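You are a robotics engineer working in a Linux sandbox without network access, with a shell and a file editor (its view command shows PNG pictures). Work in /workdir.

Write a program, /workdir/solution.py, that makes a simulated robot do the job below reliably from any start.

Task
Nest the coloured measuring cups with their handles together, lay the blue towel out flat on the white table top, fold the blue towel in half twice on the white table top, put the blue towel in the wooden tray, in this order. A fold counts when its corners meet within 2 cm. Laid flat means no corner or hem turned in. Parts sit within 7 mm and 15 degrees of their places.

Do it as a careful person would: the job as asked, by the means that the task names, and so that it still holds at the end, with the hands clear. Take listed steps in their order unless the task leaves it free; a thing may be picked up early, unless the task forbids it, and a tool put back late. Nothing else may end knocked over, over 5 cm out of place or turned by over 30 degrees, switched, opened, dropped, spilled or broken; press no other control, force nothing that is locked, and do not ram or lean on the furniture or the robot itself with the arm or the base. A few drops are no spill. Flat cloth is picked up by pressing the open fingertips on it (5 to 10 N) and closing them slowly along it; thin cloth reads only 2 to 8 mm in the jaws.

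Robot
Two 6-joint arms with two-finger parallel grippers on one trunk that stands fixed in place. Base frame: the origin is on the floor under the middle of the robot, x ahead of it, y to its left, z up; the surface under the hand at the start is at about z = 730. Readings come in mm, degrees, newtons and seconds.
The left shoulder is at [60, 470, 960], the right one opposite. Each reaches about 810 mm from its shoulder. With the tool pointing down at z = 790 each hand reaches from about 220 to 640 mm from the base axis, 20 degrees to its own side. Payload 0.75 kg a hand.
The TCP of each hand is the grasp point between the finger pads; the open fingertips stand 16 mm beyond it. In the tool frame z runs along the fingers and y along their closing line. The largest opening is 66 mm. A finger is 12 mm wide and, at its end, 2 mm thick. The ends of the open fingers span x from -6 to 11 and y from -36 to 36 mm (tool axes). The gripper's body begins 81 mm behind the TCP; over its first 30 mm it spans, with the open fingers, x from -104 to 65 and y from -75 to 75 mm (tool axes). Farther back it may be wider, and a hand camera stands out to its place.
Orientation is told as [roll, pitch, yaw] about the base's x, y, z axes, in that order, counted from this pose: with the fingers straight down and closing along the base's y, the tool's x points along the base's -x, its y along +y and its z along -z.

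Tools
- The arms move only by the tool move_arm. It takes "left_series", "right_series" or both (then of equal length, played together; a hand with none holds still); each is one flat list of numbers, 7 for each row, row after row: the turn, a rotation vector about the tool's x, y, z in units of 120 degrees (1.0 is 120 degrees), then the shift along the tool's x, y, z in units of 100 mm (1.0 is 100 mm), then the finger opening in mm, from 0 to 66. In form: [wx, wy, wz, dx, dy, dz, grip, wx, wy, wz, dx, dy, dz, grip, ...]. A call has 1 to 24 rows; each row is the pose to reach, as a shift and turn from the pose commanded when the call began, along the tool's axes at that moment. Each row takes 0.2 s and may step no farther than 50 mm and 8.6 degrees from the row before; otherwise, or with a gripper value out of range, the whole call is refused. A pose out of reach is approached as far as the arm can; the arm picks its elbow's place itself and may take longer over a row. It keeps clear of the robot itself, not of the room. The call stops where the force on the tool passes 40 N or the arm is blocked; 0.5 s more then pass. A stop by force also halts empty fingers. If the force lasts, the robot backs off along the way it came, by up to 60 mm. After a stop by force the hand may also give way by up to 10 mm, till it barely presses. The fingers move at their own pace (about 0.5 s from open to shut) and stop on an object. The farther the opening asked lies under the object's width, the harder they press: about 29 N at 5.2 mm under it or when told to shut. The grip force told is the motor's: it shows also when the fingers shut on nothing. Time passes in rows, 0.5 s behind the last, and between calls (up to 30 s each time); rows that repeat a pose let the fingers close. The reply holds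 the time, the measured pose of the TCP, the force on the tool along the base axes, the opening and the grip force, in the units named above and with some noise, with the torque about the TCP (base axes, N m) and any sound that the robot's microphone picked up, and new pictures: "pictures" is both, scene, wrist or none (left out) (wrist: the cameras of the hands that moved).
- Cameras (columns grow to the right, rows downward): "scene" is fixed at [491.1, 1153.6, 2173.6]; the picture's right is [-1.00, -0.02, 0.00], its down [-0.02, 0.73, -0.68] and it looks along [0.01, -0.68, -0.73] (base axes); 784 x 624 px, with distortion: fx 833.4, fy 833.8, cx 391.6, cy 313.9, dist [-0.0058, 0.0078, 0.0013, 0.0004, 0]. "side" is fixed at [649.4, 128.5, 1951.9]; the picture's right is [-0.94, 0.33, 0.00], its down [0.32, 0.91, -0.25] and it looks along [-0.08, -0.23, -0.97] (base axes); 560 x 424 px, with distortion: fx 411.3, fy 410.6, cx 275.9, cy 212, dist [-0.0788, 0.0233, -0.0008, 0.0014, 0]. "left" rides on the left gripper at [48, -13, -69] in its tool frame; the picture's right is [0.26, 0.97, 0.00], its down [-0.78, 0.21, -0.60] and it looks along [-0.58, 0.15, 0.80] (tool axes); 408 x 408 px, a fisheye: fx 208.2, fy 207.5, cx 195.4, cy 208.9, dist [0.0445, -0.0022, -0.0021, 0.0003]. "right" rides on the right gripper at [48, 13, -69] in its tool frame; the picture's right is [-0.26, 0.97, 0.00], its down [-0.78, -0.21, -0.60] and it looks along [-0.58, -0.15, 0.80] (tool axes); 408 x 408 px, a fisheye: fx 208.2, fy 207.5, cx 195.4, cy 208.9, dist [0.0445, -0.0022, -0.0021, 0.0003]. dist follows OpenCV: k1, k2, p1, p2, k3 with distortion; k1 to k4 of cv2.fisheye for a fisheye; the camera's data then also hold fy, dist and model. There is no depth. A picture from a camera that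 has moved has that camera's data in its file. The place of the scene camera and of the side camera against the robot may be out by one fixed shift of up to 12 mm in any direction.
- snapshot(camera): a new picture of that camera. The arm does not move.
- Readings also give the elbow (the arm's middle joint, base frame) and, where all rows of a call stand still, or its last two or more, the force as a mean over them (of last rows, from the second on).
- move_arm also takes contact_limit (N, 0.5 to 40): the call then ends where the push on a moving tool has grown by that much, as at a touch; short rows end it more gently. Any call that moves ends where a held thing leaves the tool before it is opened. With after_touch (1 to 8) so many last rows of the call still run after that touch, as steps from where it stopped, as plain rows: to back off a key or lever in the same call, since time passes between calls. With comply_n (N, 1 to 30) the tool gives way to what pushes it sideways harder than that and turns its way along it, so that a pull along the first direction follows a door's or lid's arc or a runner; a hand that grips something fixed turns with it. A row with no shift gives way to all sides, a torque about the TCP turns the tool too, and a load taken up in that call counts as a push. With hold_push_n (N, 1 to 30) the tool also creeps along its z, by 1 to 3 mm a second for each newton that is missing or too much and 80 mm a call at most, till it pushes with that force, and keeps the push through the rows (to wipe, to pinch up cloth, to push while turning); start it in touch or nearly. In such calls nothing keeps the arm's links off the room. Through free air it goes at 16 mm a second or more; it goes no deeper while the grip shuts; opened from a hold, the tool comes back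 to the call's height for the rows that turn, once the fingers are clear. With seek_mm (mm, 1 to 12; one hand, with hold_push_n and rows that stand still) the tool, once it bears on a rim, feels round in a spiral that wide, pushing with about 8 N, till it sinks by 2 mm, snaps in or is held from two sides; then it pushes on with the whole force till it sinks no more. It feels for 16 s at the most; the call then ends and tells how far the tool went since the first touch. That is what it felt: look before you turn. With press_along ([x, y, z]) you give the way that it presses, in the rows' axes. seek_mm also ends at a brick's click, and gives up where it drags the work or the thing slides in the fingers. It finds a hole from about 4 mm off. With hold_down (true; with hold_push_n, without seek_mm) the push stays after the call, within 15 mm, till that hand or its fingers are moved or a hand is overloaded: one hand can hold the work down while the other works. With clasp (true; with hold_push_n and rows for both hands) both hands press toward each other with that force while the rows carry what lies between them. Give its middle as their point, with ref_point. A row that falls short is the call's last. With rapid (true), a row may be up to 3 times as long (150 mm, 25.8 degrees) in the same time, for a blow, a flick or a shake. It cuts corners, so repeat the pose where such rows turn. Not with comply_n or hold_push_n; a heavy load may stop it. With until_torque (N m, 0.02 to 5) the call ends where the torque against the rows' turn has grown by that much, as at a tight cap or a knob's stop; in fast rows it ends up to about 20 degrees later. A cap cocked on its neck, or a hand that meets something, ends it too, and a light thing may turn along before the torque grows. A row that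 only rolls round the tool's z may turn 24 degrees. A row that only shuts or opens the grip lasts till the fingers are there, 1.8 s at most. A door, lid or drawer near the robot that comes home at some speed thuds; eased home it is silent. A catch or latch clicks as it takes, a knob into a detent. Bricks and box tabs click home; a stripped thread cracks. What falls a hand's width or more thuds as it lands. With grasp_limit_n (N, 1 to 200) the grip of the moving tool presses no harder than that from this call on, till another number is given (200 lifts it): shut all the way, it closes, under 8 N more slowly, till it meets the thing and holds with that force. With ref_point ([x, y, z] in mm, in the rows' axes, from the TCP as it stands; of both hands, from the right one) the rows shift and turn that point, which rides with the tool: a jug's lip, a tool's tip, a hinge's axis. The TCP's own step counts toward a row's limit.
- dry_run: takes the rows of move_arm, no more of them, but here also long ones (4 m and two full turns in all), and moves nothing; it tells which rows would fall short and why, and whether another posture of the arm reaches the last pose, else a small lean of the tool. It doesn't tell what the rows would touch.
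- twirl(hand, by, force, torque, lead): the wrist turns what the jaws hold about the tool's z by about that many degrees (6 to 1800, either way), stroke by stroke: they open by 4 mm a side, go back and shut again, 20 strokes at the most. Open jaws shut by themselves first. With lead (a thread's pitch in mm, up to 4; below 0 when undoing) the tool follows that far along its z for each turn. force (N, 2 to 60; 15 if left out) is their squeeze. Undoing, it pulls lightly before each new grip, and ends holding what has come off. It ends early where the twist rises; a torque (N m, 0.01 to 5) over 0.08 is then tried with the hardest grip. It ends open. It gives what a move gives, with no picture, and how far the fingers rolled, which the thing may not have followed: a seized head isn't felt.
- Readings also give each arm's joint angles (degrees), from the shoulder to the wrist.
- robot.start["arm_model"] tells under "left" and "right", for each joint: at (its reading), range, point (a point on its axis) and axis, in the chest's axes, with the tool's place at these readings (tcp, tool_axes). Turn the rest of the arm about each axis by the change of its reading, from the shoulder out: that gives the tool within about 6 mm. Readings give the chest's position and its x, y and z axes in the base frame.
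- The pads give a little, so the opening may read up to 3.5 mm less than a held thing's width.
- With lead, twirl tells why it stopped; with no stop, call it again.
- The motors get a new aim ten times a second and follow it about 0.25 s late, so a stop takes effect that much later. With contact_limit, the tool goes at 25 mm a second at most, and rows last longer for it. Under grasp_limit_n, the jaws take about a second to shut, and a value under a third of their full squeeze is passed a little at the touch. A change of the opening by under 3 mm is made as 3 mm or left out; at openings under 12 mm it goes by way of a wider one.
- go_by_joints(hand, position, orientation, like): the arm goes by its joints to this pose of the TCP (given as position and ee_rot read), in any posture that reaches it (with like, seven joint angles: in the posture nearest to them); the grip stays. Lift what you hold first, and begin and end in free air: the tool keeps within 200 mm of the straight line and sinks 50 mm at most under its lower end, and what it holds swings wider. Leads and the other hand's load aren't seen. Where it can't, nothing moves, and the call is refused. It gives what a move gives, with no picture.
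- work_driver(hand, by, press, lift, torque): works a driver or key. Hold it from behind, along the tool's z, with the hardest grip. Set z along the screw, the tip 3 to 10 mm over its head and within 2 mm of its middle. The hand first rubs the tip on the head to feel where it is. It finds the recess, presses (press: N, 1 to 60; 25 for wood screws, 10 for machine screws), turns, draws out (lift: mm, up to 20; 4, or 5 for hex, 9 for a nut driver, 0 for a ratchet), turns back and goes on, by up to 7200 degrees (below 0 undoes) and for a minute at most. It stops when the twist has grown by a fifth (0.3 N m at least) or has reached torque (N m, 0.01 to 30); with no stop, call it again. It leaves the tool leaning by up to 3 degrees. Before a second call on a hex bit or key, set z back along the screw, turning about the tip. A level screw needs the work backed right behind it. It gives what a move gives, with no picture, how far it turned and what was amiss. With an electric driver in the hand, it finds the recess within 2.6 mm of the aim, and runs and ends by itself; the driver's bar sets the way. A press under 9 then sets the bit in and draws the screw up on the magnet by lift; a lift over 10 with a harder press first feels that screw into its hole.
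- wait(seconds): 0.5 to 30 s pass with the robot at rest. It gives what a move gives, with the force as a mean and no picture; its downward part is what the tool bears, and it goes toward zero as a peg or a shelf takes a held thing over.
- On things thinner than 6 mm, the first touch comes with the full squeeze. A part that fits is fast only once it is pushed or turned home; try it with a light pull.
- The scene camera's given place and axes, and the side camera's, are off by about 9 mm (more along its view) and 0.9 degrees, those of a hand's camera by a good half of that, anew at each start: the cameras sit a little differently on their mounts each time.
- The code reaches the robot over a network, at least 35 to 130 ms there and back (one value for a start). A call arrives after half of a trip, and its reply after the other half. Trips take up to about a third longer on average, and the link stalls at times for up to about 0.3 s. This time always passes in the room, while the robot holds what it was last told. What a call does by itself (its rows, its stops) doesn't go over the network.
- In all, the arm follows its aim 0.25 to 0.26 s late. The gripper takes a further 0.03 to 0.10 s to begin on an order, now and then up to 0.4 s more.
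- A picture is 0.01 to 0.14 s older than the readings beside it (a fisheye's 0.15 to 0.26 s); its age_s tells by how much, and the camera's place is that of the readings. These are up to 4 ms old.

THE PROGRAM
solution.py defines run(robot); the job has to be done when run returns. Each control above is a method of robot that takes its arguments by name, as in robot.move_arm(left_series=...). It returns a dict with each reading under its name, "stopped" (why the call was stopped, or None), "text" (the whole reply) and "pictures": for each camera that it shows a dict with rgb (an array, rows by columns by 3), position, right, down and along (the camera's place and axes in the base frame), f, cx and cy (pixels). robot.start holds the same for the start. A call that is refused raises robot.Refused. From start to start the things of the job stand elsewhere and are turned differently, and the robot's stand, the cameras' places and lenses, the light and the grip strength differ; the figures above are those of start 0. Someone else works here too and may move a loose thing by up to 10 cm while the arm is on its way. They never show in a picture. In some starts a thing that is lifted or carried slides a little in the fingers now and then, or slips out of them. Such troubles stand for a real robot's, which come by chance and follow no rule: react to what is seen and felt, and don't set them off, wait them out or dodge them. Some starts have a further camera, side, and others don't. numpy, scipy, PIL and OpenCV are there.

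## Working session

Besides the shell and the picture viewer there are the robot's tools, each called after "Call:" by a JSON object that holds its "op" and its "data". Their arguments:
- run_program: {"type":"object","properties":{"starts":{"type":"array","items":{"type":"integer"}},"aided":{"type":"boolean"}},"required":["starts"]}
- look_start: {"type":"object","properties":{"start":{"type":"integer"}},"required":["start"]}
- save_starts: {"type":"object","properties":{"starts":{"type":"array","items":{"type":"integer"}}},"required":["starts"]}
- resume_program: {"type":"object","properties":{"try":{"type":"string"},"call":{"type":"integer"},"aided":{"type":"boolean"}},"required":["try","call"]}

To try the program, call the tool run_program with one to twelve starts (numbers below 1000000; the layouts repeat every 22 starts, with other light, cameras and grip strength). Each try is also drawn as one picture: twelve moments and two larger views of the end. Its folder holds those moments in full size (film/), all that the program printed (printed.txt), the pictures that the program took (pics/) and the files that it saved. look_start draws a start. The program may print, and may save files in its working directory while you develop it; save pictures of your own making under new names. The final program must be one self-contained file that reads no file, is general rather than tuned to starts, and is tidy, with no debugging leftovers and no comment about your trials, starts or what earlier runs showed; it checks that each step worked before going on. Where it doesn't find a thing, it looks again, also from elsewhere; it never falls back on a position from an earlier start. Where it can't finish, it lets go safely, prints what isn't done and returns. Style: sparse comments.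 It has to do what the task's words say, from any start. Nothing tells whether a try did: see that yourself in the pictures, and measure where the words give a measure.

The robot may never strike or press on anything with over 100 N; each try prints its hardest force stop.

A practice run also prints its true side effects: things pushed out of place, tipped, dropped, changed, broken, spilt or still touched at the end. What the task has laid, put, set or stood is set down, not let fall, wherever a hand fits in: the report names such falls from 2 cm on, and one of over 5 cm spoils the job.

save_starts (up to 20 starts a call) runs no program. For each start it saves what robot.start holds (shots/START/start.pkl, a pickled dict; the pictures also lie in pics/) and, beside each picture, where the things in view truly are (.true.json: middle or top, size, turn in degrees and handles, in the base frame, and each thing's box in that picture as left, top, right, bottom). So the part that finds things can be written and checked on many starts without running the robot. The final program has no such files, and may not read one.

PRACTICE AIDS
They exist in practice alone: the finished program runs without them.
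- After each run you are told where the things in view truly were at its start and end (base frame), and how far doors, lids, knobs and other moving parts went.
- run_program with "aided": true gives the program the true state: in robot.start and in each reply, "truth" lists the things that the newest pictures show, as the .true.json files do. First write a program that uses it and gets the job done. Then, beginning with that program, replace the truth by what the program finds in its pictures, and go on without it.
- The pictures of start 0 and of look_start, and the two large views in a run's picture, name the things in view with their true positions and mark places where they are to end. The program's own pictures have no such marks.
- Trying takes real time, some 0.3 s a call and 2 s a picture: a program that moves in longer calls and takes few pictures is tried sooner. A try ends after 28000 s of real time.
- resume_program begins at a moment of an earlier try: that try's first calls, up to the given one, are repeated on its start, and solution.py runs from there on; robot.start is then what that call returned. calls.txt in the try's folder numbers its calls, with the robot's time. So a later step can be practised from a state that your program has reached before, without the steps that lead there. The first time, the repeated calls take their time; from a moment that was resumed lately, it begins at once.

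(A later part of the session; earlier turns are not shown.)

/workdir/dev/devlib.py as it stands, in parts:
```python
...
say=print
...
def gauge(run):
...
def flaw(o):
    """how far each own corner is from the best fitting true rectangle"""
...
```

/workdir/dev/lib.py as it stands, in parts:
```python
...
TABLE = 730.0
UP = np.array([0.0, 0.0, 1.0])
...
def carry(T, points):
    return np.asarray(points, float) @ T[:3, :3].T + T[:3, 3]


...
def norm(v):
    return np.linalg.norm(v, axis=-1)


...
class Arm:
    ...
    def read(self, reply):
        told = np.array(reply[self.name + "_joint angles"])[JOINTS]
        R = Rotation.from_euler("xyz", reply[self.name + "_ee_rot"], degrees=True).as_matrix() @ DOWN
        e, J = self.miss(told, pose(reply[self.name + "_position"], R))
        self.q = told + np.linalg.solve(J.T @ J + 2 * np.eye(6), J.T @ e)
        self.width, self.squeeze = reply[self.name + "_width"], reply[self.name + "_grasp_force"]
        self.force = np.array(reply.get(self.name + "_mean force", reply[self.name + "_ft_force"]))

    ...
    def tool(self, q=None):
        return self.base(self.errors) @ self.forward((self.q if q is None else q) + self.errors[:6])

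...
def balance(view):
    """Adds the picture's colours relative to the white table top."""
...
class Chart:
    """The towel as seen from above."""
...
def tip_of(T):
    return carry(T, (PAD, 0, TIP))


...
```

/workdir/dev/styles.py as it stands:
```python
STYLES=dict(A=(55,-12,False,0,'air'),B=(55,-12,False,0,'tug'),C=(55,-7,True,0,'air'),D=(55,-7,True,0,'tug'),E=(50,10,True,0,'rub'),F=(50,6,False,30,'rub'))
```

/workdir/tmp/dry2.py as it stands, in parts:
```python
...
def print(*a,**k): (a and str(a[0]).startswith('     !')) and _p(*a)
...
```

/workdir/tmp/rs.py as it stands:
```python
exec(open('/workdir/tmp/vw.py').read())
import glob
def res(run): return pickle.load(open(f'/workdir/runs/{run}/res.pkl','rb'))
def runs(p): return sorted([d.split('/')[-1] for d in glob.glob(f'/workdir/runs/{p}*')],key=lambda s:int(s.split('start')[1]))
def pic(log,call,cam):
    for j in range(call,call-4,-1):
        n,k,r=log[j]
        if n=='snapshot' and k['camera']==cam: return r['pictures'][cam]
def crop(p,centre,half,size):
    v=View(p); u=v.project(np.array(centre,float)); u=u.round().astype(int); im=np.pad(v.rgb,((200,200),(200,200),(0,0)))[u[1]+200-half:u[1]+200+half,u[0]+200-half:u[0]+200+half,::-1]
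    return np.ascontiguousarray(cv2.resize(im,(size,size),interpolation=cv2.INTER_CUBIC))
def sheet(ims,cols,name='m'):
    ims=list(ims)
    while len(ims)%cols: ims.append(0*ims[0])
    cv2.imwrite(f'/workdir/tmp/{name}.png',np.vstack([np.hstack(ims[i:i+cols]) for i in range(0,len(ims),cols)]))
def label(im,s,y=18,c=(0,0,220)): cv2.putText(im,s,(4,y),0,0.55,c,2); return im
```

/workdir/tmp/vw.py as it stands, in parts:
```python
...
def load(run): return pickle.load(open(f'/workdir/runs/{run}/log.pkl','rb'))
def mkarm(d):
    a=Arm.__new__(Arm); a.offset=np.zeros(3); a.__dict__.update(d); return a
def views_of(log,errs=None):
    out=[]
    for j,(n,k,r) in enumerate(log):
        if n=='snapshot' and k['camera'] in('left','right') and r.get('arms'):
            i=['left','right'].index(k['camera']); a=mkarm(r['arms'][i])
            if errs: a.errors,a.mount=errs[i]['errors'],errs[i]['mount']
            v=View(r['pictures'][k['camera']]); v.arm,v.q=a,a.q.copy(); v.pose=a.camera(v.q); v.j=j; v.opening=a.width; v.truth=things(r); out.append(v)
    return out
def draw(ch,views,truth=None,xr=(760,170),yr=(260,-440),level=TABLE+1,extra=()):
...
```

```bash
cd /workdir && grep -H wall runs/0{36,39,40,41,51,52,53}_*/printed.txt runs/05[1-4]_*/dbg.txt 2>/dev/null | cut -c1-80; for r in 036 039 040 041 051 052 053; do stat -c '%n %y' runs/${r}_*/log.pkl | cut -c1-60; done; python3 - <<'EOF'
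import json,glob
for s in range(22):
    for f in glob.glob(f'/workdir/shots/{s}/pics/*scene.true.json'):
        t=json.load(open(f)); t=t['things'] if isinstance(t,dict) else t
        print(s,[([round(v) for v in o['centre'][:2]],round(o['yaw'])) for o in t if 'tray' in o['name']],end='; ')
EOF
for s in 47 60; do cat runs/054_start$s/printed.txt | cut -c1-700; done; cat tmp/dry2.py
```

```text
runs/036_start0/printed.txt:wall 232 pics 14 sim 91
runs/039_start0/printed.txt:wall 135 pics 24 sim 39
runs/040_start0/printed.txt:wall 104 pics 14 sim 45
runs/041_start0/printed.txt:wall 126 pics 19 sim 44
runs/051_start22/printed.txt:wall 6 pics 0 sim 9
runs/052_start22/printed.txt:wall 185 pics 16 sim 158
runs/053_start22/printed.txt:wall 398 pics 24 sim 249
runs/054_start44/dbg.txt:wall 2077 pics 125 sim 1302
runs/054_start45/dbg.txt:wall 1745 pics 132 sim 1157
runs/054_start46/dbg.txt:wall 1402 pics 99 sim 979
runs/054_start47/dbg.txt:wall 2088 pics 96 sim 1301
runs/054_start53/dbg.txt:wall 2040 pics 116 sim 1302
runs/054_start54/dbg.txt:wall 1721 pics 112 sim 1300
runs/054_start57/dbg.txt:wall 1899 pics 111 sim 1303
runs/054_start58/dbg.txt:wall 2004 pics 111 sim 1301
runs/054_start60/dbg.txt:wall 2090 pics 104 sim 1302
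runs/054_start61/dbg.txt:wall 1933 pics 117 sim 1300
runs/054_start62/dbg.txt:wall 1582 pics 111 sim 1041
runs/054_start63/dbg.txt:wall 1390 pics 94 sim 959
runs/036_start0/log.pkl 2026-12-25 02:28:40.346994398 +0000
runs/039_start0/log.pkl 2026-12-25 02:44:37.590953504 +0000
runs/040_start0/log.pkl 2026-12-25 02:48:26.510943724 +0000
runs/041_start0/log.pkl 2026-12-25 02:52:37.306933010 +0000
runs/051_start22/log.pkl 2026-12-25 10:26:16.900302670 +0000
runs/052_start22/log.pkl 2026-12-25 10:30:32.029759261 +0000
runs/053_start22/log.pkl 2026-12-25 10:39:22.541736597 +0000
[200] N493/0 t404 !sured_one t430 r t456 t416 t438 t302 t320 t406 t410 END 
[7.5] N374/0 t414 r F83/2/0/3 r F1/36/4/1 r F51/1/21/37 r !sured_one F0/82/75/30 r t436 t392 t444 !the_towel r END 
exec(open('/workdir/tmp/vw.py').read())
log=load('025_start0'); base=[r for n,k,r in log if 'left_width' in r][-1]
from scipy.spatial import ConvexHull
from scipy.optimize import nnls
PARTS=[np.vstack([finger_points(50,-1),finger_points(50,1)])[[0,1,2,3,44,45,46,47,48,49,50,51,92,93,94,95]],np.array([[x,y,z] for x in (35,68) for y in (-32,32) for z in (-58,-100)],float),
  np.array([[x,side*y,z] for x,y in ((-104,10),(-60,45),(0,75),(35,55),(65,10)) for side in (-1,1) for z in (-81,-111)],float),np.array([45*heading(a)+UP*z for a in range(0,360,45) for z in (-111,-230)])]
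def hulld(A,B):
    M=np.vstack([np.c_[A.T,-B.T],1e3*np.r_[np.ones(len(A)),np.zeros(len(B))],1e3*np.r_[np.zeros(len(A)),np.ones(len(B))]]); M[:3]-=np.outer(A.mean(0),np.r_[np.ones(len(A)),-np.ones(len(B))])
    return nnls(M,np.r_[0,0,0,1e3,1e3])[1]
def apart(A,B):
    if min(norm(carry(A,(0,0,z))-carry(B,(0,0,z))) for z in (0,-100,-200))>330: return 120
    return min(hulld(carry(A,a),carry(B,b)) for a in PARTS for b in PARTS)
class FR(Rig):
    def __init__(s):
        s.arms=[mkarm(a) for a in copy.deepcopy(log[-1][2]['arms'])]; s.left,s.right=s.arms; s.left.offset=np.zeros(3); s.right.offset=np.zeros(3); s.stopped=None; s.robot=s; s.t=0; s.close={}
    def wait(s,seconds): s.t+=seconds
    def note(s,r): pass
    def look(s,*a): s.t+=1; return [None]
    def send(s,aims,grips=None,landed=False,**k):
        for arm,qs in aims.items():
            Q=np.array([arm.aim]+list(qs)); st=np.abs(np.diff(Q,axis=0)).max()
            for q in qs:
                T=arm.tool(q); w=T[:3,3]-200*T[:3,2]
                if clearance(T)<0 or (w[0]<165 and w[2]<1050 and abs(w[1])<380) or q[4]<12 or st>14 or arm.room(q)<1 or (s.tw.heights is not None and s.tw.touches(T) and s.label!='stow') or (arm is s.right and w[1]<s.tw.tray[1,3]-150): print('     !',s.label,arm.name,'tip',tip_of(T).round(),'wrist',w.round(),'q',q.round(),'step',round(st),'touch',s.tw.touches(T)); break
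            arm.aim=qs[-1]; arm.q=arm.goal.copy()
            if grips and arm in grips: arm.grip=grips[arm][-1]
            arm.width=max(arm.grip,3); arm.squeeze=8
        s.t+=0.7+0.2*len(qs)
        d=min(apart(*[a.tool(aims[a][k] if a in aims else a.q) for a in s.arms]) for k in range(len(qs))); s.close[s.label]=min(s.close.get(s.label,999),round(d))
class C:
    def __init__(s,p,inw,sq=True): s.tip=s.apex=at(p,TABLE); s.inward=inw; s.square=sq; s.blunt=2; s.angle=90

class FC:
    mask=np.ones(MAP.shape[:2],np.uint8); corners=[]; views=[]; shade=None
    def bites(s,c,o): return [(c.tip+11*heading(c.inward+45*k)+30*heading(c.inward-45*k),c.inward+45*k) for k in (1,-1)]
    def hem(s,a,b): return 0.9
    def rectangle(s): return s.box
note=probe=lambda *a,**k:None
QUIET=False; _p=say
def print(*a,**k): (a and str(a[0]).startswith('     !')) and _p(*a)
mosaic=lambda *a:(None,None); dark_stripe=lambda *a:6.5
def rect(m,ang,across,along):
    d,n=heading(ang),heading(ang+90); return np.array([m-across/2*d+along/2*n,m-across/2*d-along/2*n,m+across/2*d-along/2*n,m+across/2*d+along/2*n])
exec(open('/workdir/dev/styles.py').read())
cases=[(255,(420,240),(555,-499,-3)),(205,(410,280),(493,-441,8)),(255,(410,180),(458,-545,1)),(255,(520,180),(458,-545,1)),(155,(450,230),(431,-489,11))]
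for near,nest,tray in cases:
    rig=FR(); cups=[Cup(*k) for k in CUP_KINDS]
    for i,c in enumerate(cups): c.foot=TABLE+4*i; c.pose=standing(*nest,30,c.foot)
    tw_=Towel(rig,cups); rig.tw=tw_; tw_.near=near; tw_.tray=standing(*tray,736); find_tray=lambda v:standing(*tray,736); rig.label='tray'
    tw_.look_at_tray(); S=tw_.site(); _p('==',near,nest,tray,'mid',tw_.middle,'site',S); out=[]
    ch=FC(); Chart=lambda v,*a:ch
    def do(label,f):
        rig.label='scan'; tw_.scan(); rig.label=label; t=rig.t
        try: r=f(); out.append(f"{label}:{round(rig.t-t)}"+('' if r in (None,True) else 'NO'))
        except Trouble as e: _p('  ',label,'TROUBLE',e)
    y=tw_.middle
    for L in (290,490):
        hanging_length=lambda *a:L
        ch.corners=[C((350,20),-90),C((310,y-100),10)]; do(f'double{L}',lambda:tw_.double_over(ch))
    def rough(a,b):
        g=tw_.corner_grips(ch,dict(zip(rig.arms,(a,b))),b.tip-a.tip)
        if g is None: return False
        tw_.pinch(g); tw_.lay_roughly(b.tip-a.tip)
    do('rough1',lambda:rough(C((520,y+245),-118,False),C((285,y-106),11)))
    do('rough2',lambda:rough(C((285,y+86),-11),C((520,y-255),118,False)))
    m,ang=S; b=rect(m,ang,285,423)
    do('near',lambda:tw_.lay_flat((C(b[0],ang-45),C(b[1],ang+45))))
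    do('far',lambda:rough(C(b[3],ang-135),C(b[2],ang+135)))
    do('views',lambda:bool(tw_.corner_views(b)))
    ch.box=b; do('fold1',lambda:tw_.fold(ch,FOLDS[0]))
    pl=at((FOLDS[0].place[0],min(FOLDS[0].place[1],tw_.lane[1]-166)),TABLE); ch.box=rect(pl+107*heading(-8),-8,209,290); do('fold2',lambda:tw_.fold(ch,FOLDS[1]))
    do('stow',lambda:tw_.stow(rect(at((FOLDS[1].place[0],min(FOLDS[1].place[1],tw_.lane[1]-215)),TABLE)+73*heading(FOLDS[1].trailing),FOLDS[1].trailing-90,214,146)))
    _p('  ',*out); _p('   apart',{k:v for k,v in rig.close.items() if v<100})Traceback (most recent call last):
  File "<stdin>", line 5, in <module>
KeyError: 'centre'
```

```bash
cd /workdir && cat > tmp/sq.py <<'EOF'
exec(open('/workdir/tmp/rs.py').read())
ims=[]
for r in sys.argv[1:]:
    r,*rng=r.split(':'); R=res(r); G=gauge(r); log=load(r); VV=views_of(log); S=[x for x in R if x['label'] in('scan','end','hem')]
    if rng: S=S[int(rng[0]):int(rng[1])]
    for n,s in enumerate(S):
        V=[balance(v) for v in VV if v.j<=s['call']][-4 if s['label']=='scan' else -2:]; ch=Chart(V); o=s.get('truth') or s['o']
        ims.append(label(cv2.resize(draw(ch,V,o and carry(G,o['own_corners']),xr=(720,170),yr=(260,-440)),(308,242),interpolation=cv2.INTER_AREA),f"{r[9:]} {s['label']} {s.get('used') or ''} {s['t']:.0f} {s.get('score',0) and round(s['score'],2) or ''}"))
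sheet(ims[:25],5)
EOF
python3 tmp/sq.py 054_start47 054_start60 | grep -v flaws; for s in 44 45 46 53 54 57 58 61 62 63; do echo $s $(cut -c1-330 runs/054_start$s/printed.txt | sed 's/!e_fingers/!f/g'); done
```

```text
44 [7.5] N319/0 t366 !the_towel t408 r F2/2/1/5 h4 !f !f !_of_reach s42.110:44+ DONE890 t228 t420 t354 !sured_one t350 t388 END
45 [200] N365/0 t182 t442 r F2/4/1/32 F6/4/1/2 h21 !f !f !f !f !f !24._767.] !24._767.] !_of_reach s15.80:77+ DONE1157
46 [7.5] N441/1 t404 !sured_one t392 r r F3/3/3/1 h17 !f q61 s42.55:29+ DONE979
53 [200] N386/1 t204 t400 F185/0/394/0 t444 F6/25/1/149 F5/1/2/8 h31 !_of_reach !_of_reach s42.80:68- t376 t388 t428 t430 END
54 [7.5] N653/2 t396 !sured_one t396 t444 r F1/6/4/1 h31 q165 s15.110:179- !the_towel t298 END
57 [200] N473/1 t430 t386 t412 r r !the_towel r F0/3/2/19 r F1/5/3/21 h39 !_of_reach s15.80:59- t316 END
58 [7.5] N377/0 t378 !sured_one t312 !sured_one t336 t360 t472 r r r t402 r r r F0/3/6/2 h14 !f !f !f END
61 [200] N440/1 t196 t426 F2/1/2/7 h6 !_of_reach s15.80:226- t276 t432 F66/325/3/2 !the_towel !the_towel !the_towel !_of_reach t284 t414 END
62 [7.5] N418/2 !!o be seen t288 t388 r F16/1/4/4 r F3/6/3/2 h7 !f !f !_of_reach s42.80:41+ DONE1041
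63 [200] N465/2 !the_towel t386 t396 F116/53/0/1 r F7/4/2/2 h28 q42 s42.55:51+ DONE959
```

View /workdir/tmp/m.png

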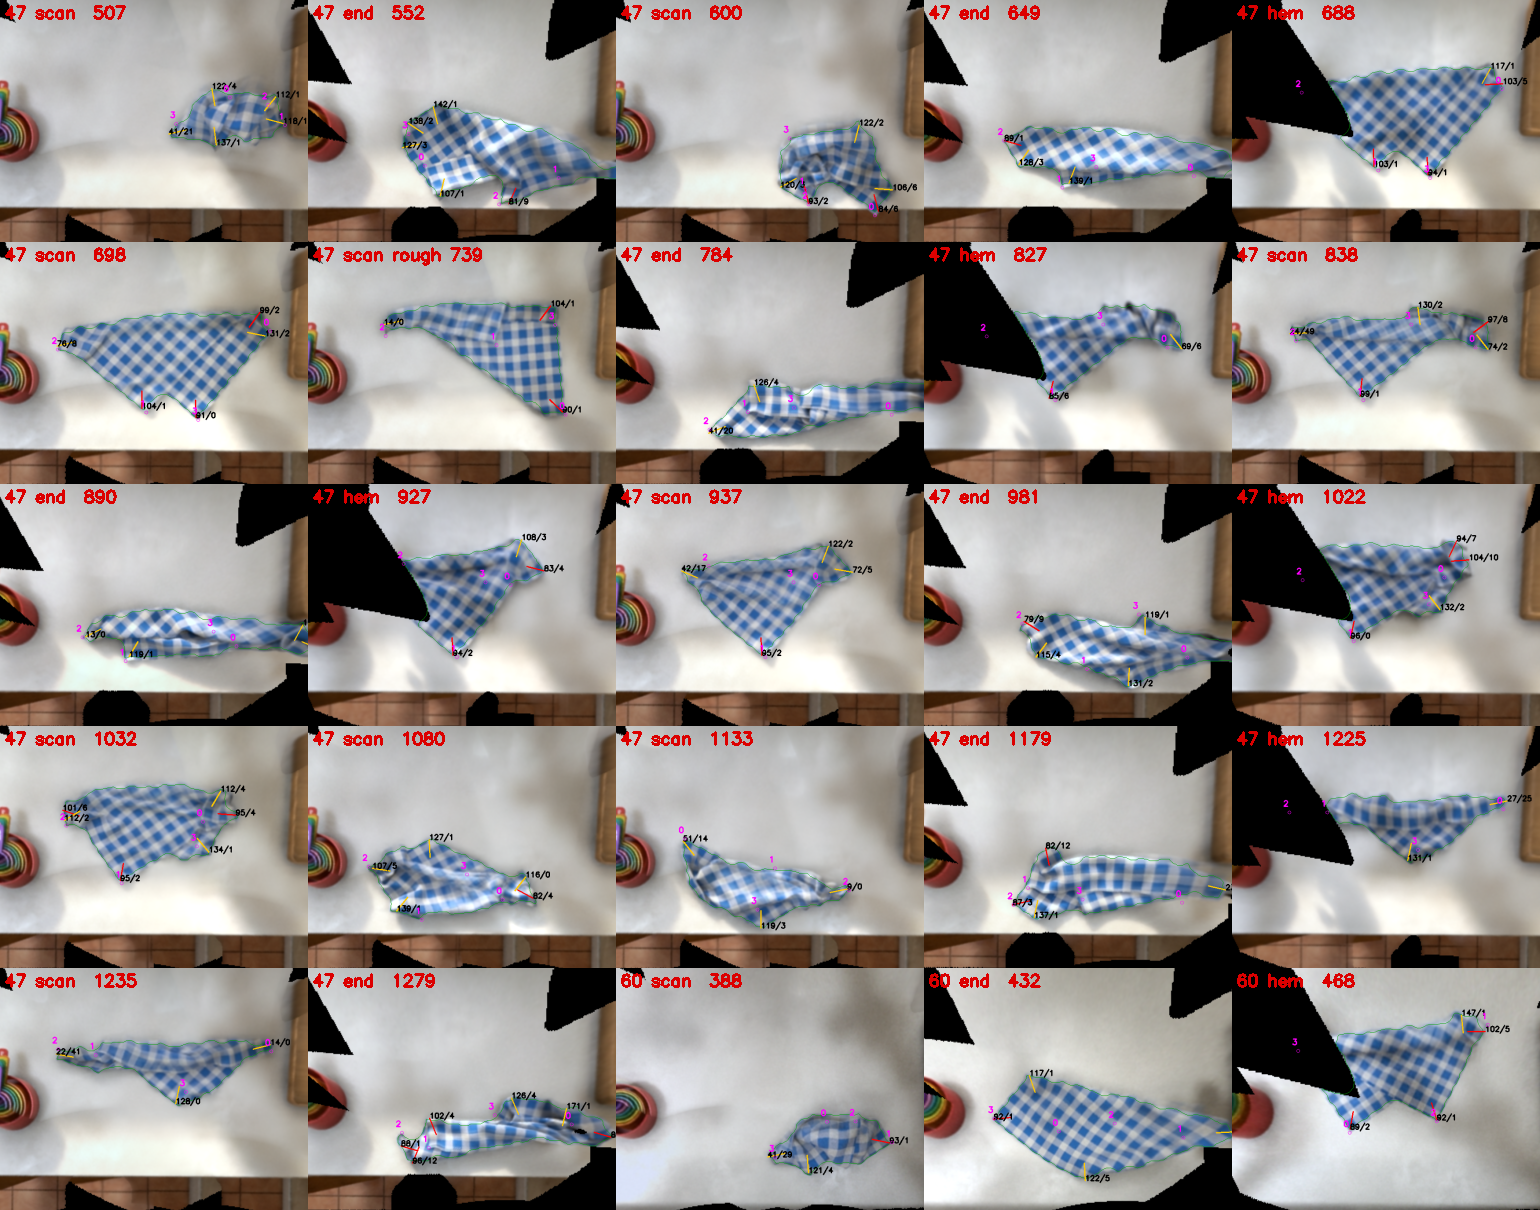

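```bash
cd /workdir && cat > tmp/a.py <<'EOF'
exec(open('/workdir/tmp/rs.py').read())
for r in runs('054'):
    R=res(r); T=[x for x in R if x['label']=='trouble' and ('sured' in x['e'] or 'the towel'==x['e'][-9:] or 'slipped' in x['e'] or 'seen' in x['e'])]
    if not T: continue
    log=load(r)
    for x in T:
        j=x['call']; prev=[y['label'] for y in R if y['call']<j][-2:]
        k=next((m for m in range(j,j-4,-1) if log[m][2].get('stopped')),j)
        say(r[9:],j,prev,x['e'][14:90],[(log[m][2].get('left_width'),log[m][2].get('right_width')) for m in range(k-2,j+1)],[round(log[k][2][n+'_position'][2]-746) for n in('left','right') if n+'_position' in log[k][2]])
EOF
python3 tmp/a.py | grep -v flaws; python3 tmp/sq.py 054_start60:3:30 | grep -v flaws; grep -a tray runs/054_start62/dbg.txt | head -8
```

```text
44 303 ['hang', 'scan']  the towel [(66.0, 7.8), (66.0, 0.0), (66.0, 50.2)] [249, 5]
44 739 ['pinch', 'hang'] stopped in row 17 (right hand): the held thing left the tool; the commanded  [(66.0, 14.6), (None, None), (66.0, 0.0), (66.0, 0.0)] [144, 320]
46 364 ['end', 'pinch'] stopped in row 1 (right hand): the held thing left the tool; the commanded p [(2.0, 10.4), (2.0, 10.0), (2.0, 0.8), (2.0, 0.8), (2.0, 0.8)] [319, 322]
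47 402 ['end', 'pinch'] stopped in row 1 (left hand): the held thing left the tool; the commanded po [(3.0, 3.0), (3.0, 3.0), (0.0, 3.0), (0.0, 3.0), (0.0, 3.0)] [312, 316]
54 438 ['end', 'pinch'] stopped in row 9 (left hand): the held thing left the tool; the commanded po [(15.0, 2.3), (13.5, 2.3), (0.2, 2.3), (0.2, 2.3), (0.2, 2.3)] [238, 235]
54 741 ['stowed', 'scan']  the towel [(65.5, 9.1), (65.5, 0.0), (65.5, 49.2)] [254, 5]
57 564 ['pinch', 'scan']  the towel [(8.4, 8.8), (2.4, 0.8), (48.8, 48.8)] [1, 3]
58 332 ['scan', 'pinch'] stopped in row 20 (right hand): the held thing left the tool; the commanded  [(65.9, 12.2), (65.9, 12.2), (65.9, 0.0), (65.9, 0.0)] [253, 258]
58 381 ['scan', 'pinch'] stopped in row 17 (right hand): the held thing left the tool; the commanded  [(65.9, 14.8), (65.9, 14.8), (65.9, 0.0), (65.9, 0.0)] [251, 302]
60 539 ['pinch', 'scan'] stopped in row 4 (right hand): the held thing left the tool; the commanded p [(8.8, 8.8), (3.5, 4.4), (2.2, 0.0), (2.2, 0.0), (2.2, 0.0)] [47, 48]
60 811 ['hem', 'hem']  the towel [(2.9, 8.4), (2.9, 0.0), (2.9, 49.1)] [16, 2]
61 687 ['hanging', 'scan']  the towel [(9.2, 9.6), (0.0, 2.6), (49.8, 49.2)] [2, 3]
61 712 ['trouble', 'scan']  the towel [(66.0, 10.2), (66.0, 0.0), (66.0, 49.5)] [254, 3]
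61 732 ['trouble', 'scan']  the towel [(8.9, 9.2), (0.7, 2.6), (48.8, 48.8)] [1, 3]
63 367 ['scan']  the towel [(65.2, 49.9), (65.2, 49.9), (65.2, 8.1), (65.2, 8.1), (65.2, 0.0), (65.2, 48.7)] [254, 2]
   tray 0.62 None
   tray 0.62 None
   tray 0.62 None
   tray 0.62 None
   tray 0.62 None
   tray 0.63 (array([ 442., -544.]), -6)
   tray 0.69 (array([ 442., -544.]), -6)
   tray 0.62 None
```

View /workdir/tmp/m.png

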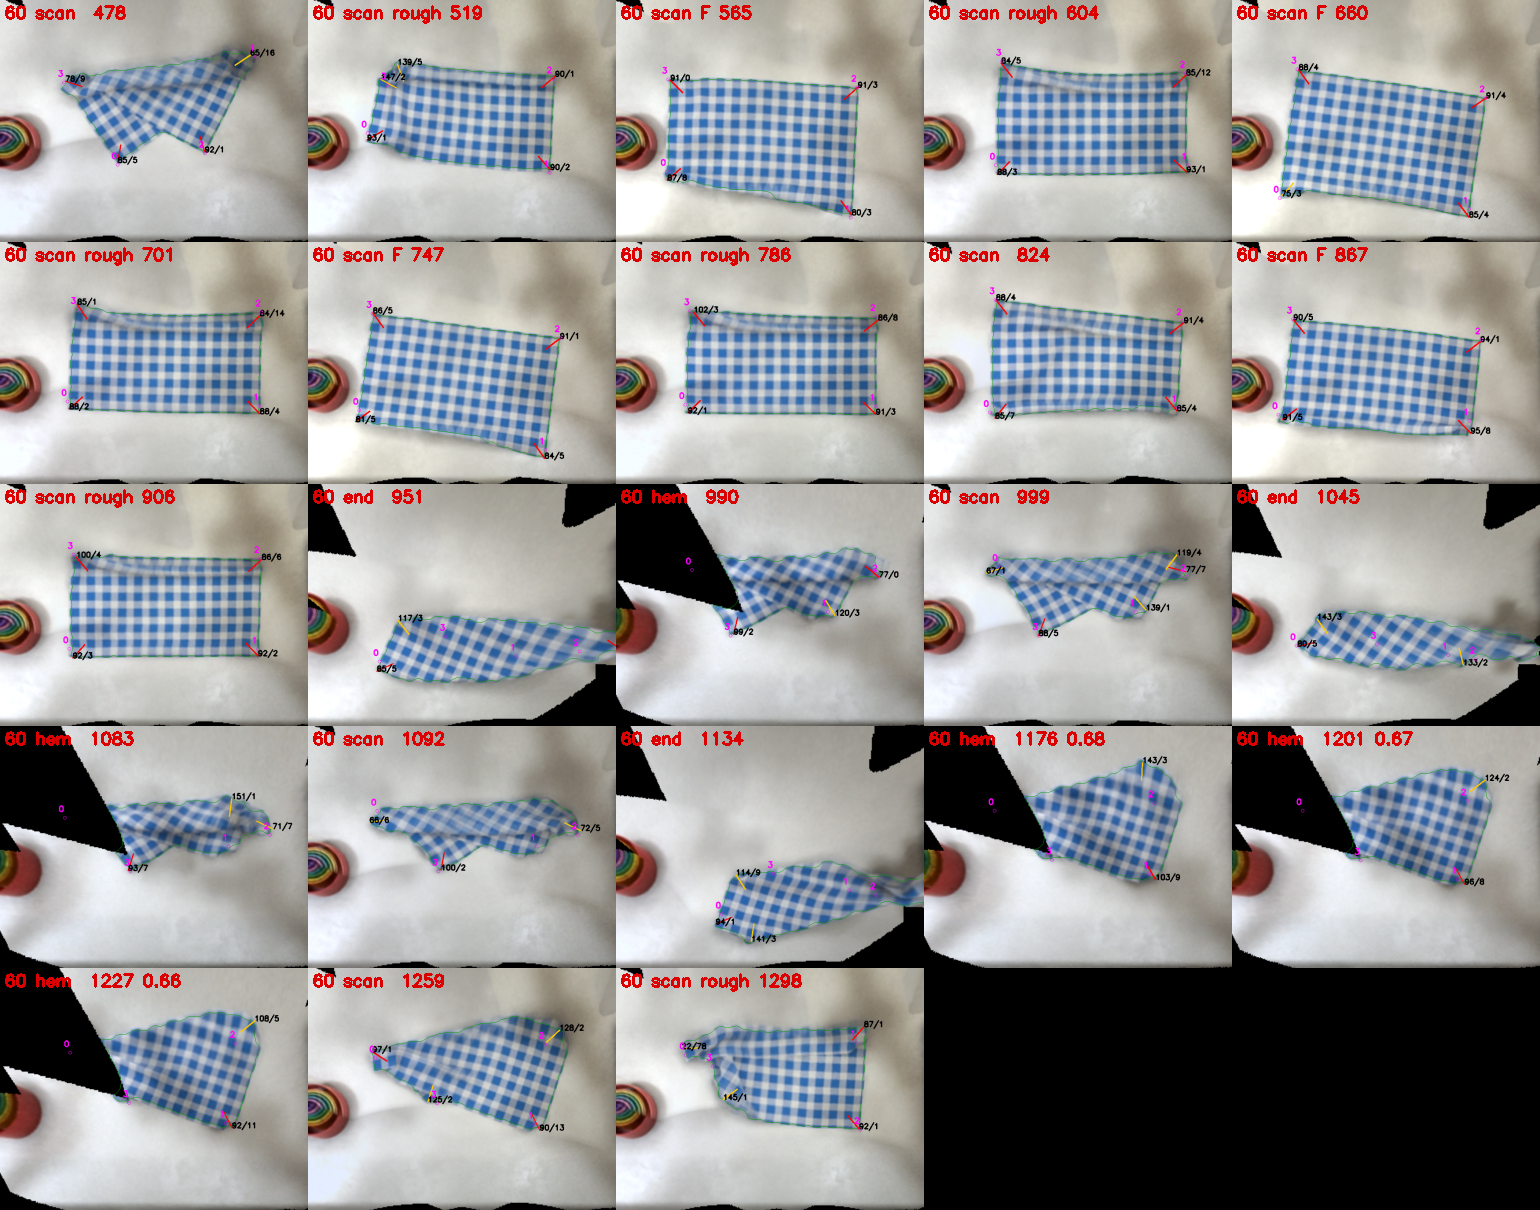

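```bash
cd /workdir && ls runs/054_start58 && cat > tmp/a.py <<'EOF'
exec(open('/workdir/tmp/rs.py').read())
for r in runs('054')+runs('050'):
    R=res(r); log=None
    for i,x in enumerate(R):
        if x['label']=='scan' and x['used']=='F' and x['truth']:
            log=log or load(r); j=x['call']
            k=next(m for m in range(j,0,-1) if log[m][0]=='move_arm' and 'grasp_limit_n' in log[m][1] and log[m][1]['left_series'][-1]>50) if r[:3]=='054' else None
            if k is None: continue
            while 'grasp_limit_n' in log[k-1][1] or log[k-1][0]!='move_arm': k-=1
            P=[y for y in R[:i] if y['label']=='pinch'][-1]; H=[y for y in R[:i] if y['label']=='hanging'][-1]
            e=k
            while 'grasp_limit_n' in log[e+1][1] or log[e+1][0]!='move_arm': e+=1
            A=[mkarm(a) for a in log[e][2]['arms']]; [a.read(log[e][2]) for a in A]
            say(r[9:],flaw(x['truth']),'w',[w[1] for w in P['w']],H['w'],'fz before',[log[k-1][2][n+'_ft_force'][2] for n in('left','right')],'after',[log[e][2][n+'_ft_force'][2] for n in('left','right')],'z',[round(float(tip_of(a.tool())[2]-TABLE),1) for a in A],'calls',e-k+1,'tilt',[round(math.degrees(math.acos(-a.tool()[2,2]))) for a in A],'roll',[round(math.degrees(math.asin(a.tool()[2,1]*np.sign(a.tool()[0,1]))),1) for a in A])
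EOF
python3 tmp/a.py | grep -v flaws
```

```text
calls.txt
dbg.txt
film
film.png
log.pkl
pics
printed.txt
res.pkl
solution.py
state.pkl
survey.pkl
44 [2 2 1 5] w [2.8, 2.8] [2.8, 2.8] fz before [-0.7, 4.6] after [0.4, 4.0] z [3.1, 3.3] calls 1 tilt [0, 1] roll [-0.2, 0.7]
45 [ 2  4  1 32] w [2.6, 2.2] [2.6, 2.6] fz before [-0.7, 0.2] after [0.9, 2.5] z [3.3, 3.9] calls 1 tilt [0, 0] roll [0.2, 0.3]
45 [6 4 1 2] w [3.0, 2.6] [3.0, 2.6] fz before [0.0, -0.2] after [0.6, 2.5] z [3.4, 4.0] calls 1 tilt [0, 0] roll [0.3, 0.3]
46 [3 3 3 1] w [2.4, 2.8] [2.4, 2.8] fz before [3.7, 1.3] after [1.0, 0.1] z [1.7, 2.6] calls 1 tilt [0, 0] roll [0.3, -0.0]
53 [185   0 394   0] w [2.7, 2.3] [2.3, 2.3] fz before [-1.8, 1.3] after [0.1, 3.2] z [2.5, 4.3] calls 1 tilt [0, 1] roll [0.0, 0.4]
53 [  6  25   1 149] w [2.5, 4.2] [2.3, 4.0] fz before [0.6, 6.1] after [0.3, 6.2] z [2.7, 5.1] calls 1 tilt [1, 1] roll [-0.6, 0.9]
53 [5 1 2 8] w [2.7, 2.5] [2.7, 2.5] fz before [-1.6, 5.9] after [0.7, 7.8] z [2.7, 4.4] calls 1 tilt [0, 1] roll [-0.4, 0.7]
54 [1 6 4 1] w [2.7, 2.7] [2.7, 2.7] fz before [-2.4, 4.1] after [-0.2, 6.1] z [2.9, 4.3] calls 1 tilt [0, 1] roll [-0.1, 0.8]
57 [ 0  3  2 19] w [2.8, 2.4] [2.8, 2.4] fz before [-2.8, 3.2] after [0.2, 3.7] z [3.2, 3.9] calls 1 tilt [0, 1] roll [0.4, 0.5]
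57 [ 1  5  3 21] w [2.8, 2.8] [2.4, 2.8] fz before [0.3, 0.7] after [0.6, 3.6] z [3.0, 4.1] calls 1 tilt [0, 1] roll [0.4, 0.5]
58 [0 3 6 2] w [3.0, 3.0] [3.0, 2.6] fz before [-1.2, 2.8] after [0.4, 3.2] z [3.3, 2.9] calls 1 tilt [0, 1] roll [0.2, 0.5]
60 [83  2  0  3] w [2.6, 2.9] [2.6, 2.9] fz before [1.3, 2.9] after [0.6, 4.3] z [3.9, 3.1] calls 1 tilt [1, 1] roll [-0.4, 0.4]
60 [ 1 36  4  1] w [2.4, 2.9] [2.4, 2.9] fz before [-1.0, 1.7] after [-0.9, 3.1] z [3.0, 3.7] calls 1 tilt [0, 0] roll [0.2, 0.2]
60 [51  1 21 37] w [2.6, 2.6] [2.6, 2.6] fz before [-2.6, 4.5] after [-1.7, 7.6] z [3.3, 4.1] calls 1 tilt [2, 2] roll [1.1, 1.4]
60 [ 0 82 75 30] w [2.9, 2.6] [2.9, 2.6] fz before [0.8, 3.6] after [2.6, 1.0] z [3.6, 3.2] calls 1 tilt [1, 1] roll [0.5, 0.4]
61 [2 1 2 7] w [2.6, 2.3] [2.6, 2.3] fz before [-2.1, 9.6] after [0.3, 6.1] z [2.0, 3.7] calls 1 tilt [0, 1] roll [0.1, 0.8]
61 [ 66 325   3   2] w [3.3, 2.6] [3.3, 2.6] fz before [-3.2, 5.3] after [-2.1, 9.0] z [4.2, 3.9] calls 1 tilt [2, 2] roll [1.8, 1.5]
62 [16  1  4  4] w [2.8, 2.8] [2.5, 2.8] fz before [-0.6, 4.5] after [1.1, 3.6] z [3.6, 4.8] calls 1 tilt [0, 0] roll [0.1, 0.3]
62 [3 6 3 2] w [2.3, 2.5] [2.5, 2.5] fz before [-1.7, 3.2] after [0.1, 5.7] z [3.4, 4.9] calls 1 tilt [0, 1] roll [0.2, 0.5]
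63 [116  53   0   1] w [3.5, 2.3] [3.2, 2.3] fz before [0.5, 4.0] after [0.8, 7.0] z [3.0, 4.5] calls 1 tilt [1, 1] roll [-0.7, 0.8]
63 [7 4 2 2] w [2.3, 2.3] [2.6, 2.3] fz before [-1.7, 5.5] after [-0.5, 5.6] z [2.8, 3.8] calls 1 tilt [1, 1] roll [-0.7, 0.6]
```

```bash
cd /workdir && cat > tmp/a.py <<'EOF'
exec(open('/workdir/tmp/rs.py').read())
ims=[]
for r,idx in (('054_start60',(0,1,2,3)),('054_start62',(0,)),('054_start57',(0,1)),('054_start45',(0,)),('054_start63',(0,)),('054_start53',(0,1)),('054_start61',(1,))):
    R=res(r); G=gauge(r); log=load(r); VV=views_of(log); S=[x for x in R if x['label']=='scan' and x['used']=='F']
    for n in idx:
        s=S[n]; V=[balance(v) for v in VV if v.j<=s['call']][-4:]; ch=Chart(V); o=s['truth']; c=carry(G,o['own_corners'])
        ims.append(label(cv2.resize(draw(ch,V,c,xr=(620,220),yr=(190,-330)),(390,300),interpolation=cv2.INTER_AREA),f"{r[9:]} {flaw(o)} top {o['top_z']-730:.0f} z{(c[:,2]-730).round().astype(int)}"))
sheet(ims,4)
EOF
python3 tmp/a.py | grep -v flaws
```

```text
(no output)
```

View /workdir/tmp/m.png

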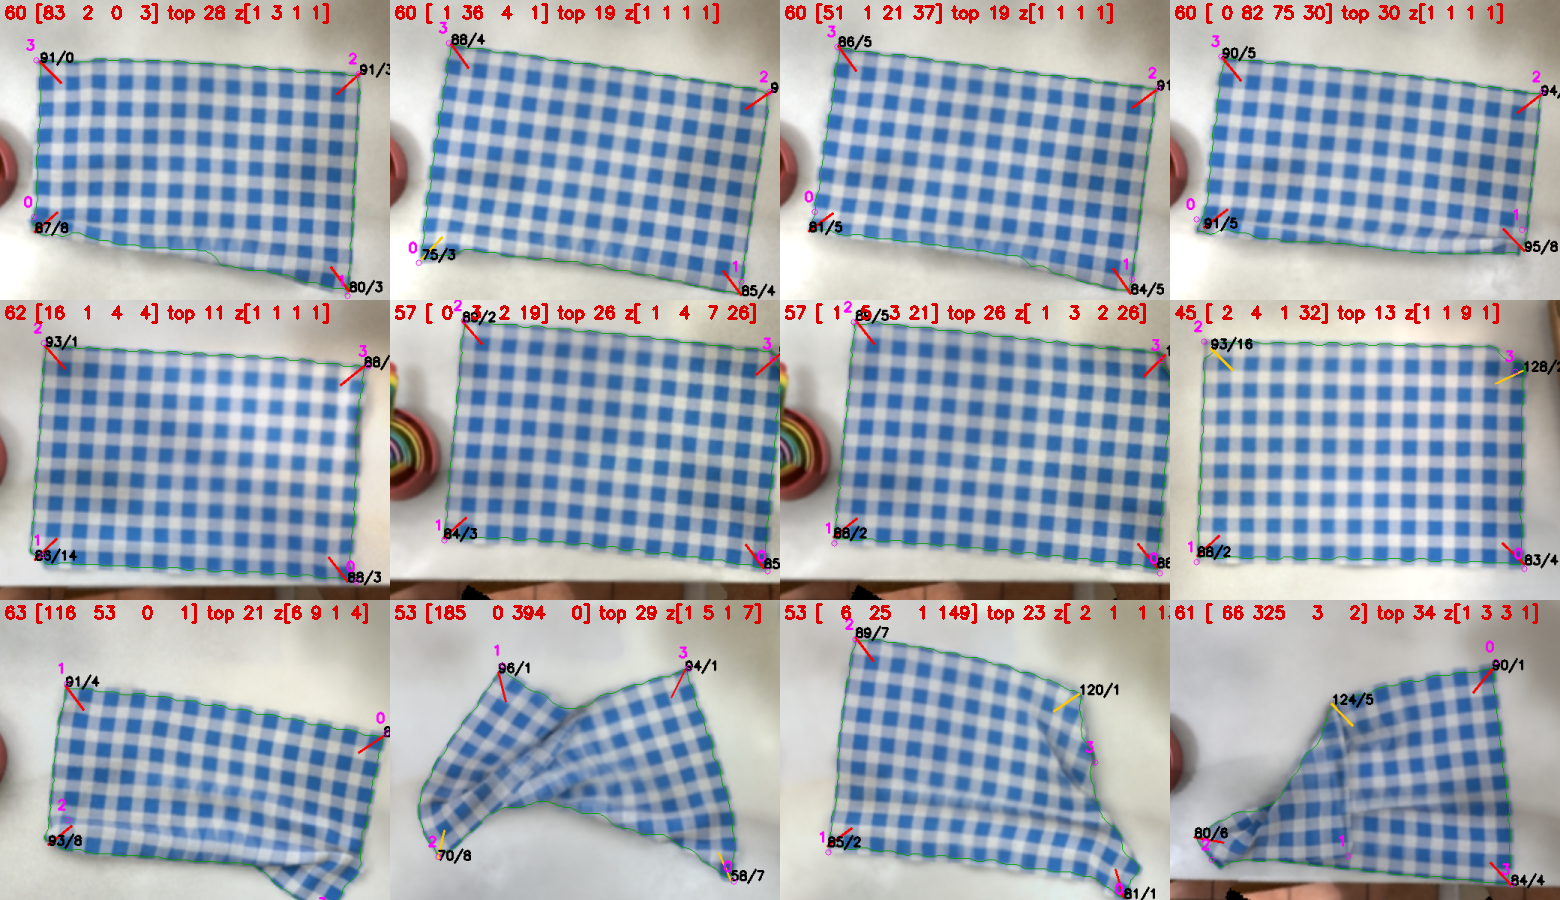

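```bash
cd /workdir && cat > tmp/a.py <<'EOF'
exec(open('/workdir/tmp/rs.py').read())
ims=[]
for r,idx in (('054_start60',(0,1,2,3)),('054_start62',(0,1)),('054_start44',(0,)),('054_start46',(0,))):
    R=res(r); G=gauge(r); log=load(r); I=[i for i,x in enumerate(R) if x['label']=='scan' and x['used']=='F']
    for n in idx:
        i=I[n]; H=[y for y in R[:i] if y['label']=='hanging'][-1]; c=carry(G,H['o']['own_corners']); c=c[np.argsort(-c[:,2])][:2]; c=c[np.argsort(-c[:,1])]
        say(r[9:],flaw(R[i]['truth']),'span',round(norm(H['tips'][0]-H['tips'][1])),'corners',round(norm(c[0]-c[1])),(c-np.array(H['tips'])).round().tolist(),np.round(H['tips'][0]))
        ims.append(label(crop(pic(log,H['call'],'scene'),(H['tips'][0]+H['tips'][1])/2-UP*60,130,390),f"{r[9:]} {flaw(R[i]['truth'])}"))
sheet(ims,4)
EOF
python3 tmp/a.py | grep -v flaws; grep -a -E 'span|##' runs/054_start60/dbg.txt | cut -c1-50 | sed -n 4,40p | tr '\n' '|'
```

```text
60 [83  2  0  3] span 402 corners 422 [[25.0, 10.0, -18.0], [4.0, -8.0, -21.0]] [ 694.  106. 1009.]
60 [ 1 36  4  1] span 412 corners 428 [[1.0, 7.0, -23.0], [-3.0, -9.0, -36.0]] [ 691.  111. 1019.]
60 [51  1 21 37] span 411 corners 434 [[16.0, 14.0, -24.0], [-1.0, -7.0, -39.0]] [ 690.  111. 1034.]
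60 [ 0 82 75 30] span 413 corners 435 [[13.0, 18.0, -32.0], [4.0, -3.0, -55.0]] [ 693.  110. 1014.]
62 [16  1  4  4] span 403 corners 422 [[15.0, -1.0, -17.0], [2.0, -20.0, -7.0]] [ 694.  109. 1012.]
62 [3 6 3 2] span 413 corners 422 [[9.0, -8.0, -16.0], [9.0, -17.0, -23.0]] [ 691.  113. 1011.]
44 [2 2 1 5] span 399 corners 413 [[4.0, 2.0, -22.0], [9.0, -12.0, -24.0]] [ 697.  105. 1010.]
46 [3 3 3 1] span 409 corners 427 [[3.0, 10.0, -22.0], [10.0, -9.0, -21.0]] [ 688.  113. 1003.]
      span 415 2.9 -6.8 3.4|      span 433 2.3 -7.3 2.9|      span 451 3.5 -7.0 3.5|      span 455 4.9 -6.8 3.3|      span 313 2.2 -4.2 0.8|      span 322 2.9 -9.2 4.6|      span 331 3.5 -9.5 4.3|      span 340 3.8 7.9 2.6|      span 349 7.1 -11.0 3.9|## r 358 519 open 0.69 top 773.0 sides (424, 213, |      span 389 -1.0 5.2 -1.8|      span 400 1.0 -7.3 4.0|## F83/2/0/3 385 565 open 0.9 top 758.0 sides (431|      span 390 5.0 -0.2 1.2|      span 399 5.4 -8.6 4.1|      span 408 5.0 -8.6 3.7|      span 417 8.5 -10.3 5.0|## r 411 604 open 0.8 top 750.0 sides (435, 209, 4|      span 401 -2.0 5.7 -2.2|      span 412 0.0 5.8 4.9|## F1/36/4/1 441 660 open 0.94 top 749.0 sides (43|      span 398 -2.5 -0.5 0.1|      span 407 2.0 -10.7 4.2|      span 416 7.6 -10.9 6.7|      span 425 13.9 -13.0 8.8|## r 469 701 open 0.77 top 767.0 sides (436, 213, |      span 404 -2.4 5.2 -2.7|      span 415 3.4 -10.1 5.5|## F51/1/21/37 498 747 open 0.89 top 749.0 sides (|      span 391 -6.3 -0.1 1.3|      span 400 -3.3 -10.0 5.5|      span 409 3.3 -10.5 7.4|      span 418 9.8 -13.8 9.7|## r 524 786 open 0.77 top 763.0 sides (433, 204, |## !sured_one 539 808 open 0.78 top 781.0 sides (4|      span 404 -2.3 5.9 -3.4|      span 415 2.7 -8.7 5.2|
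```

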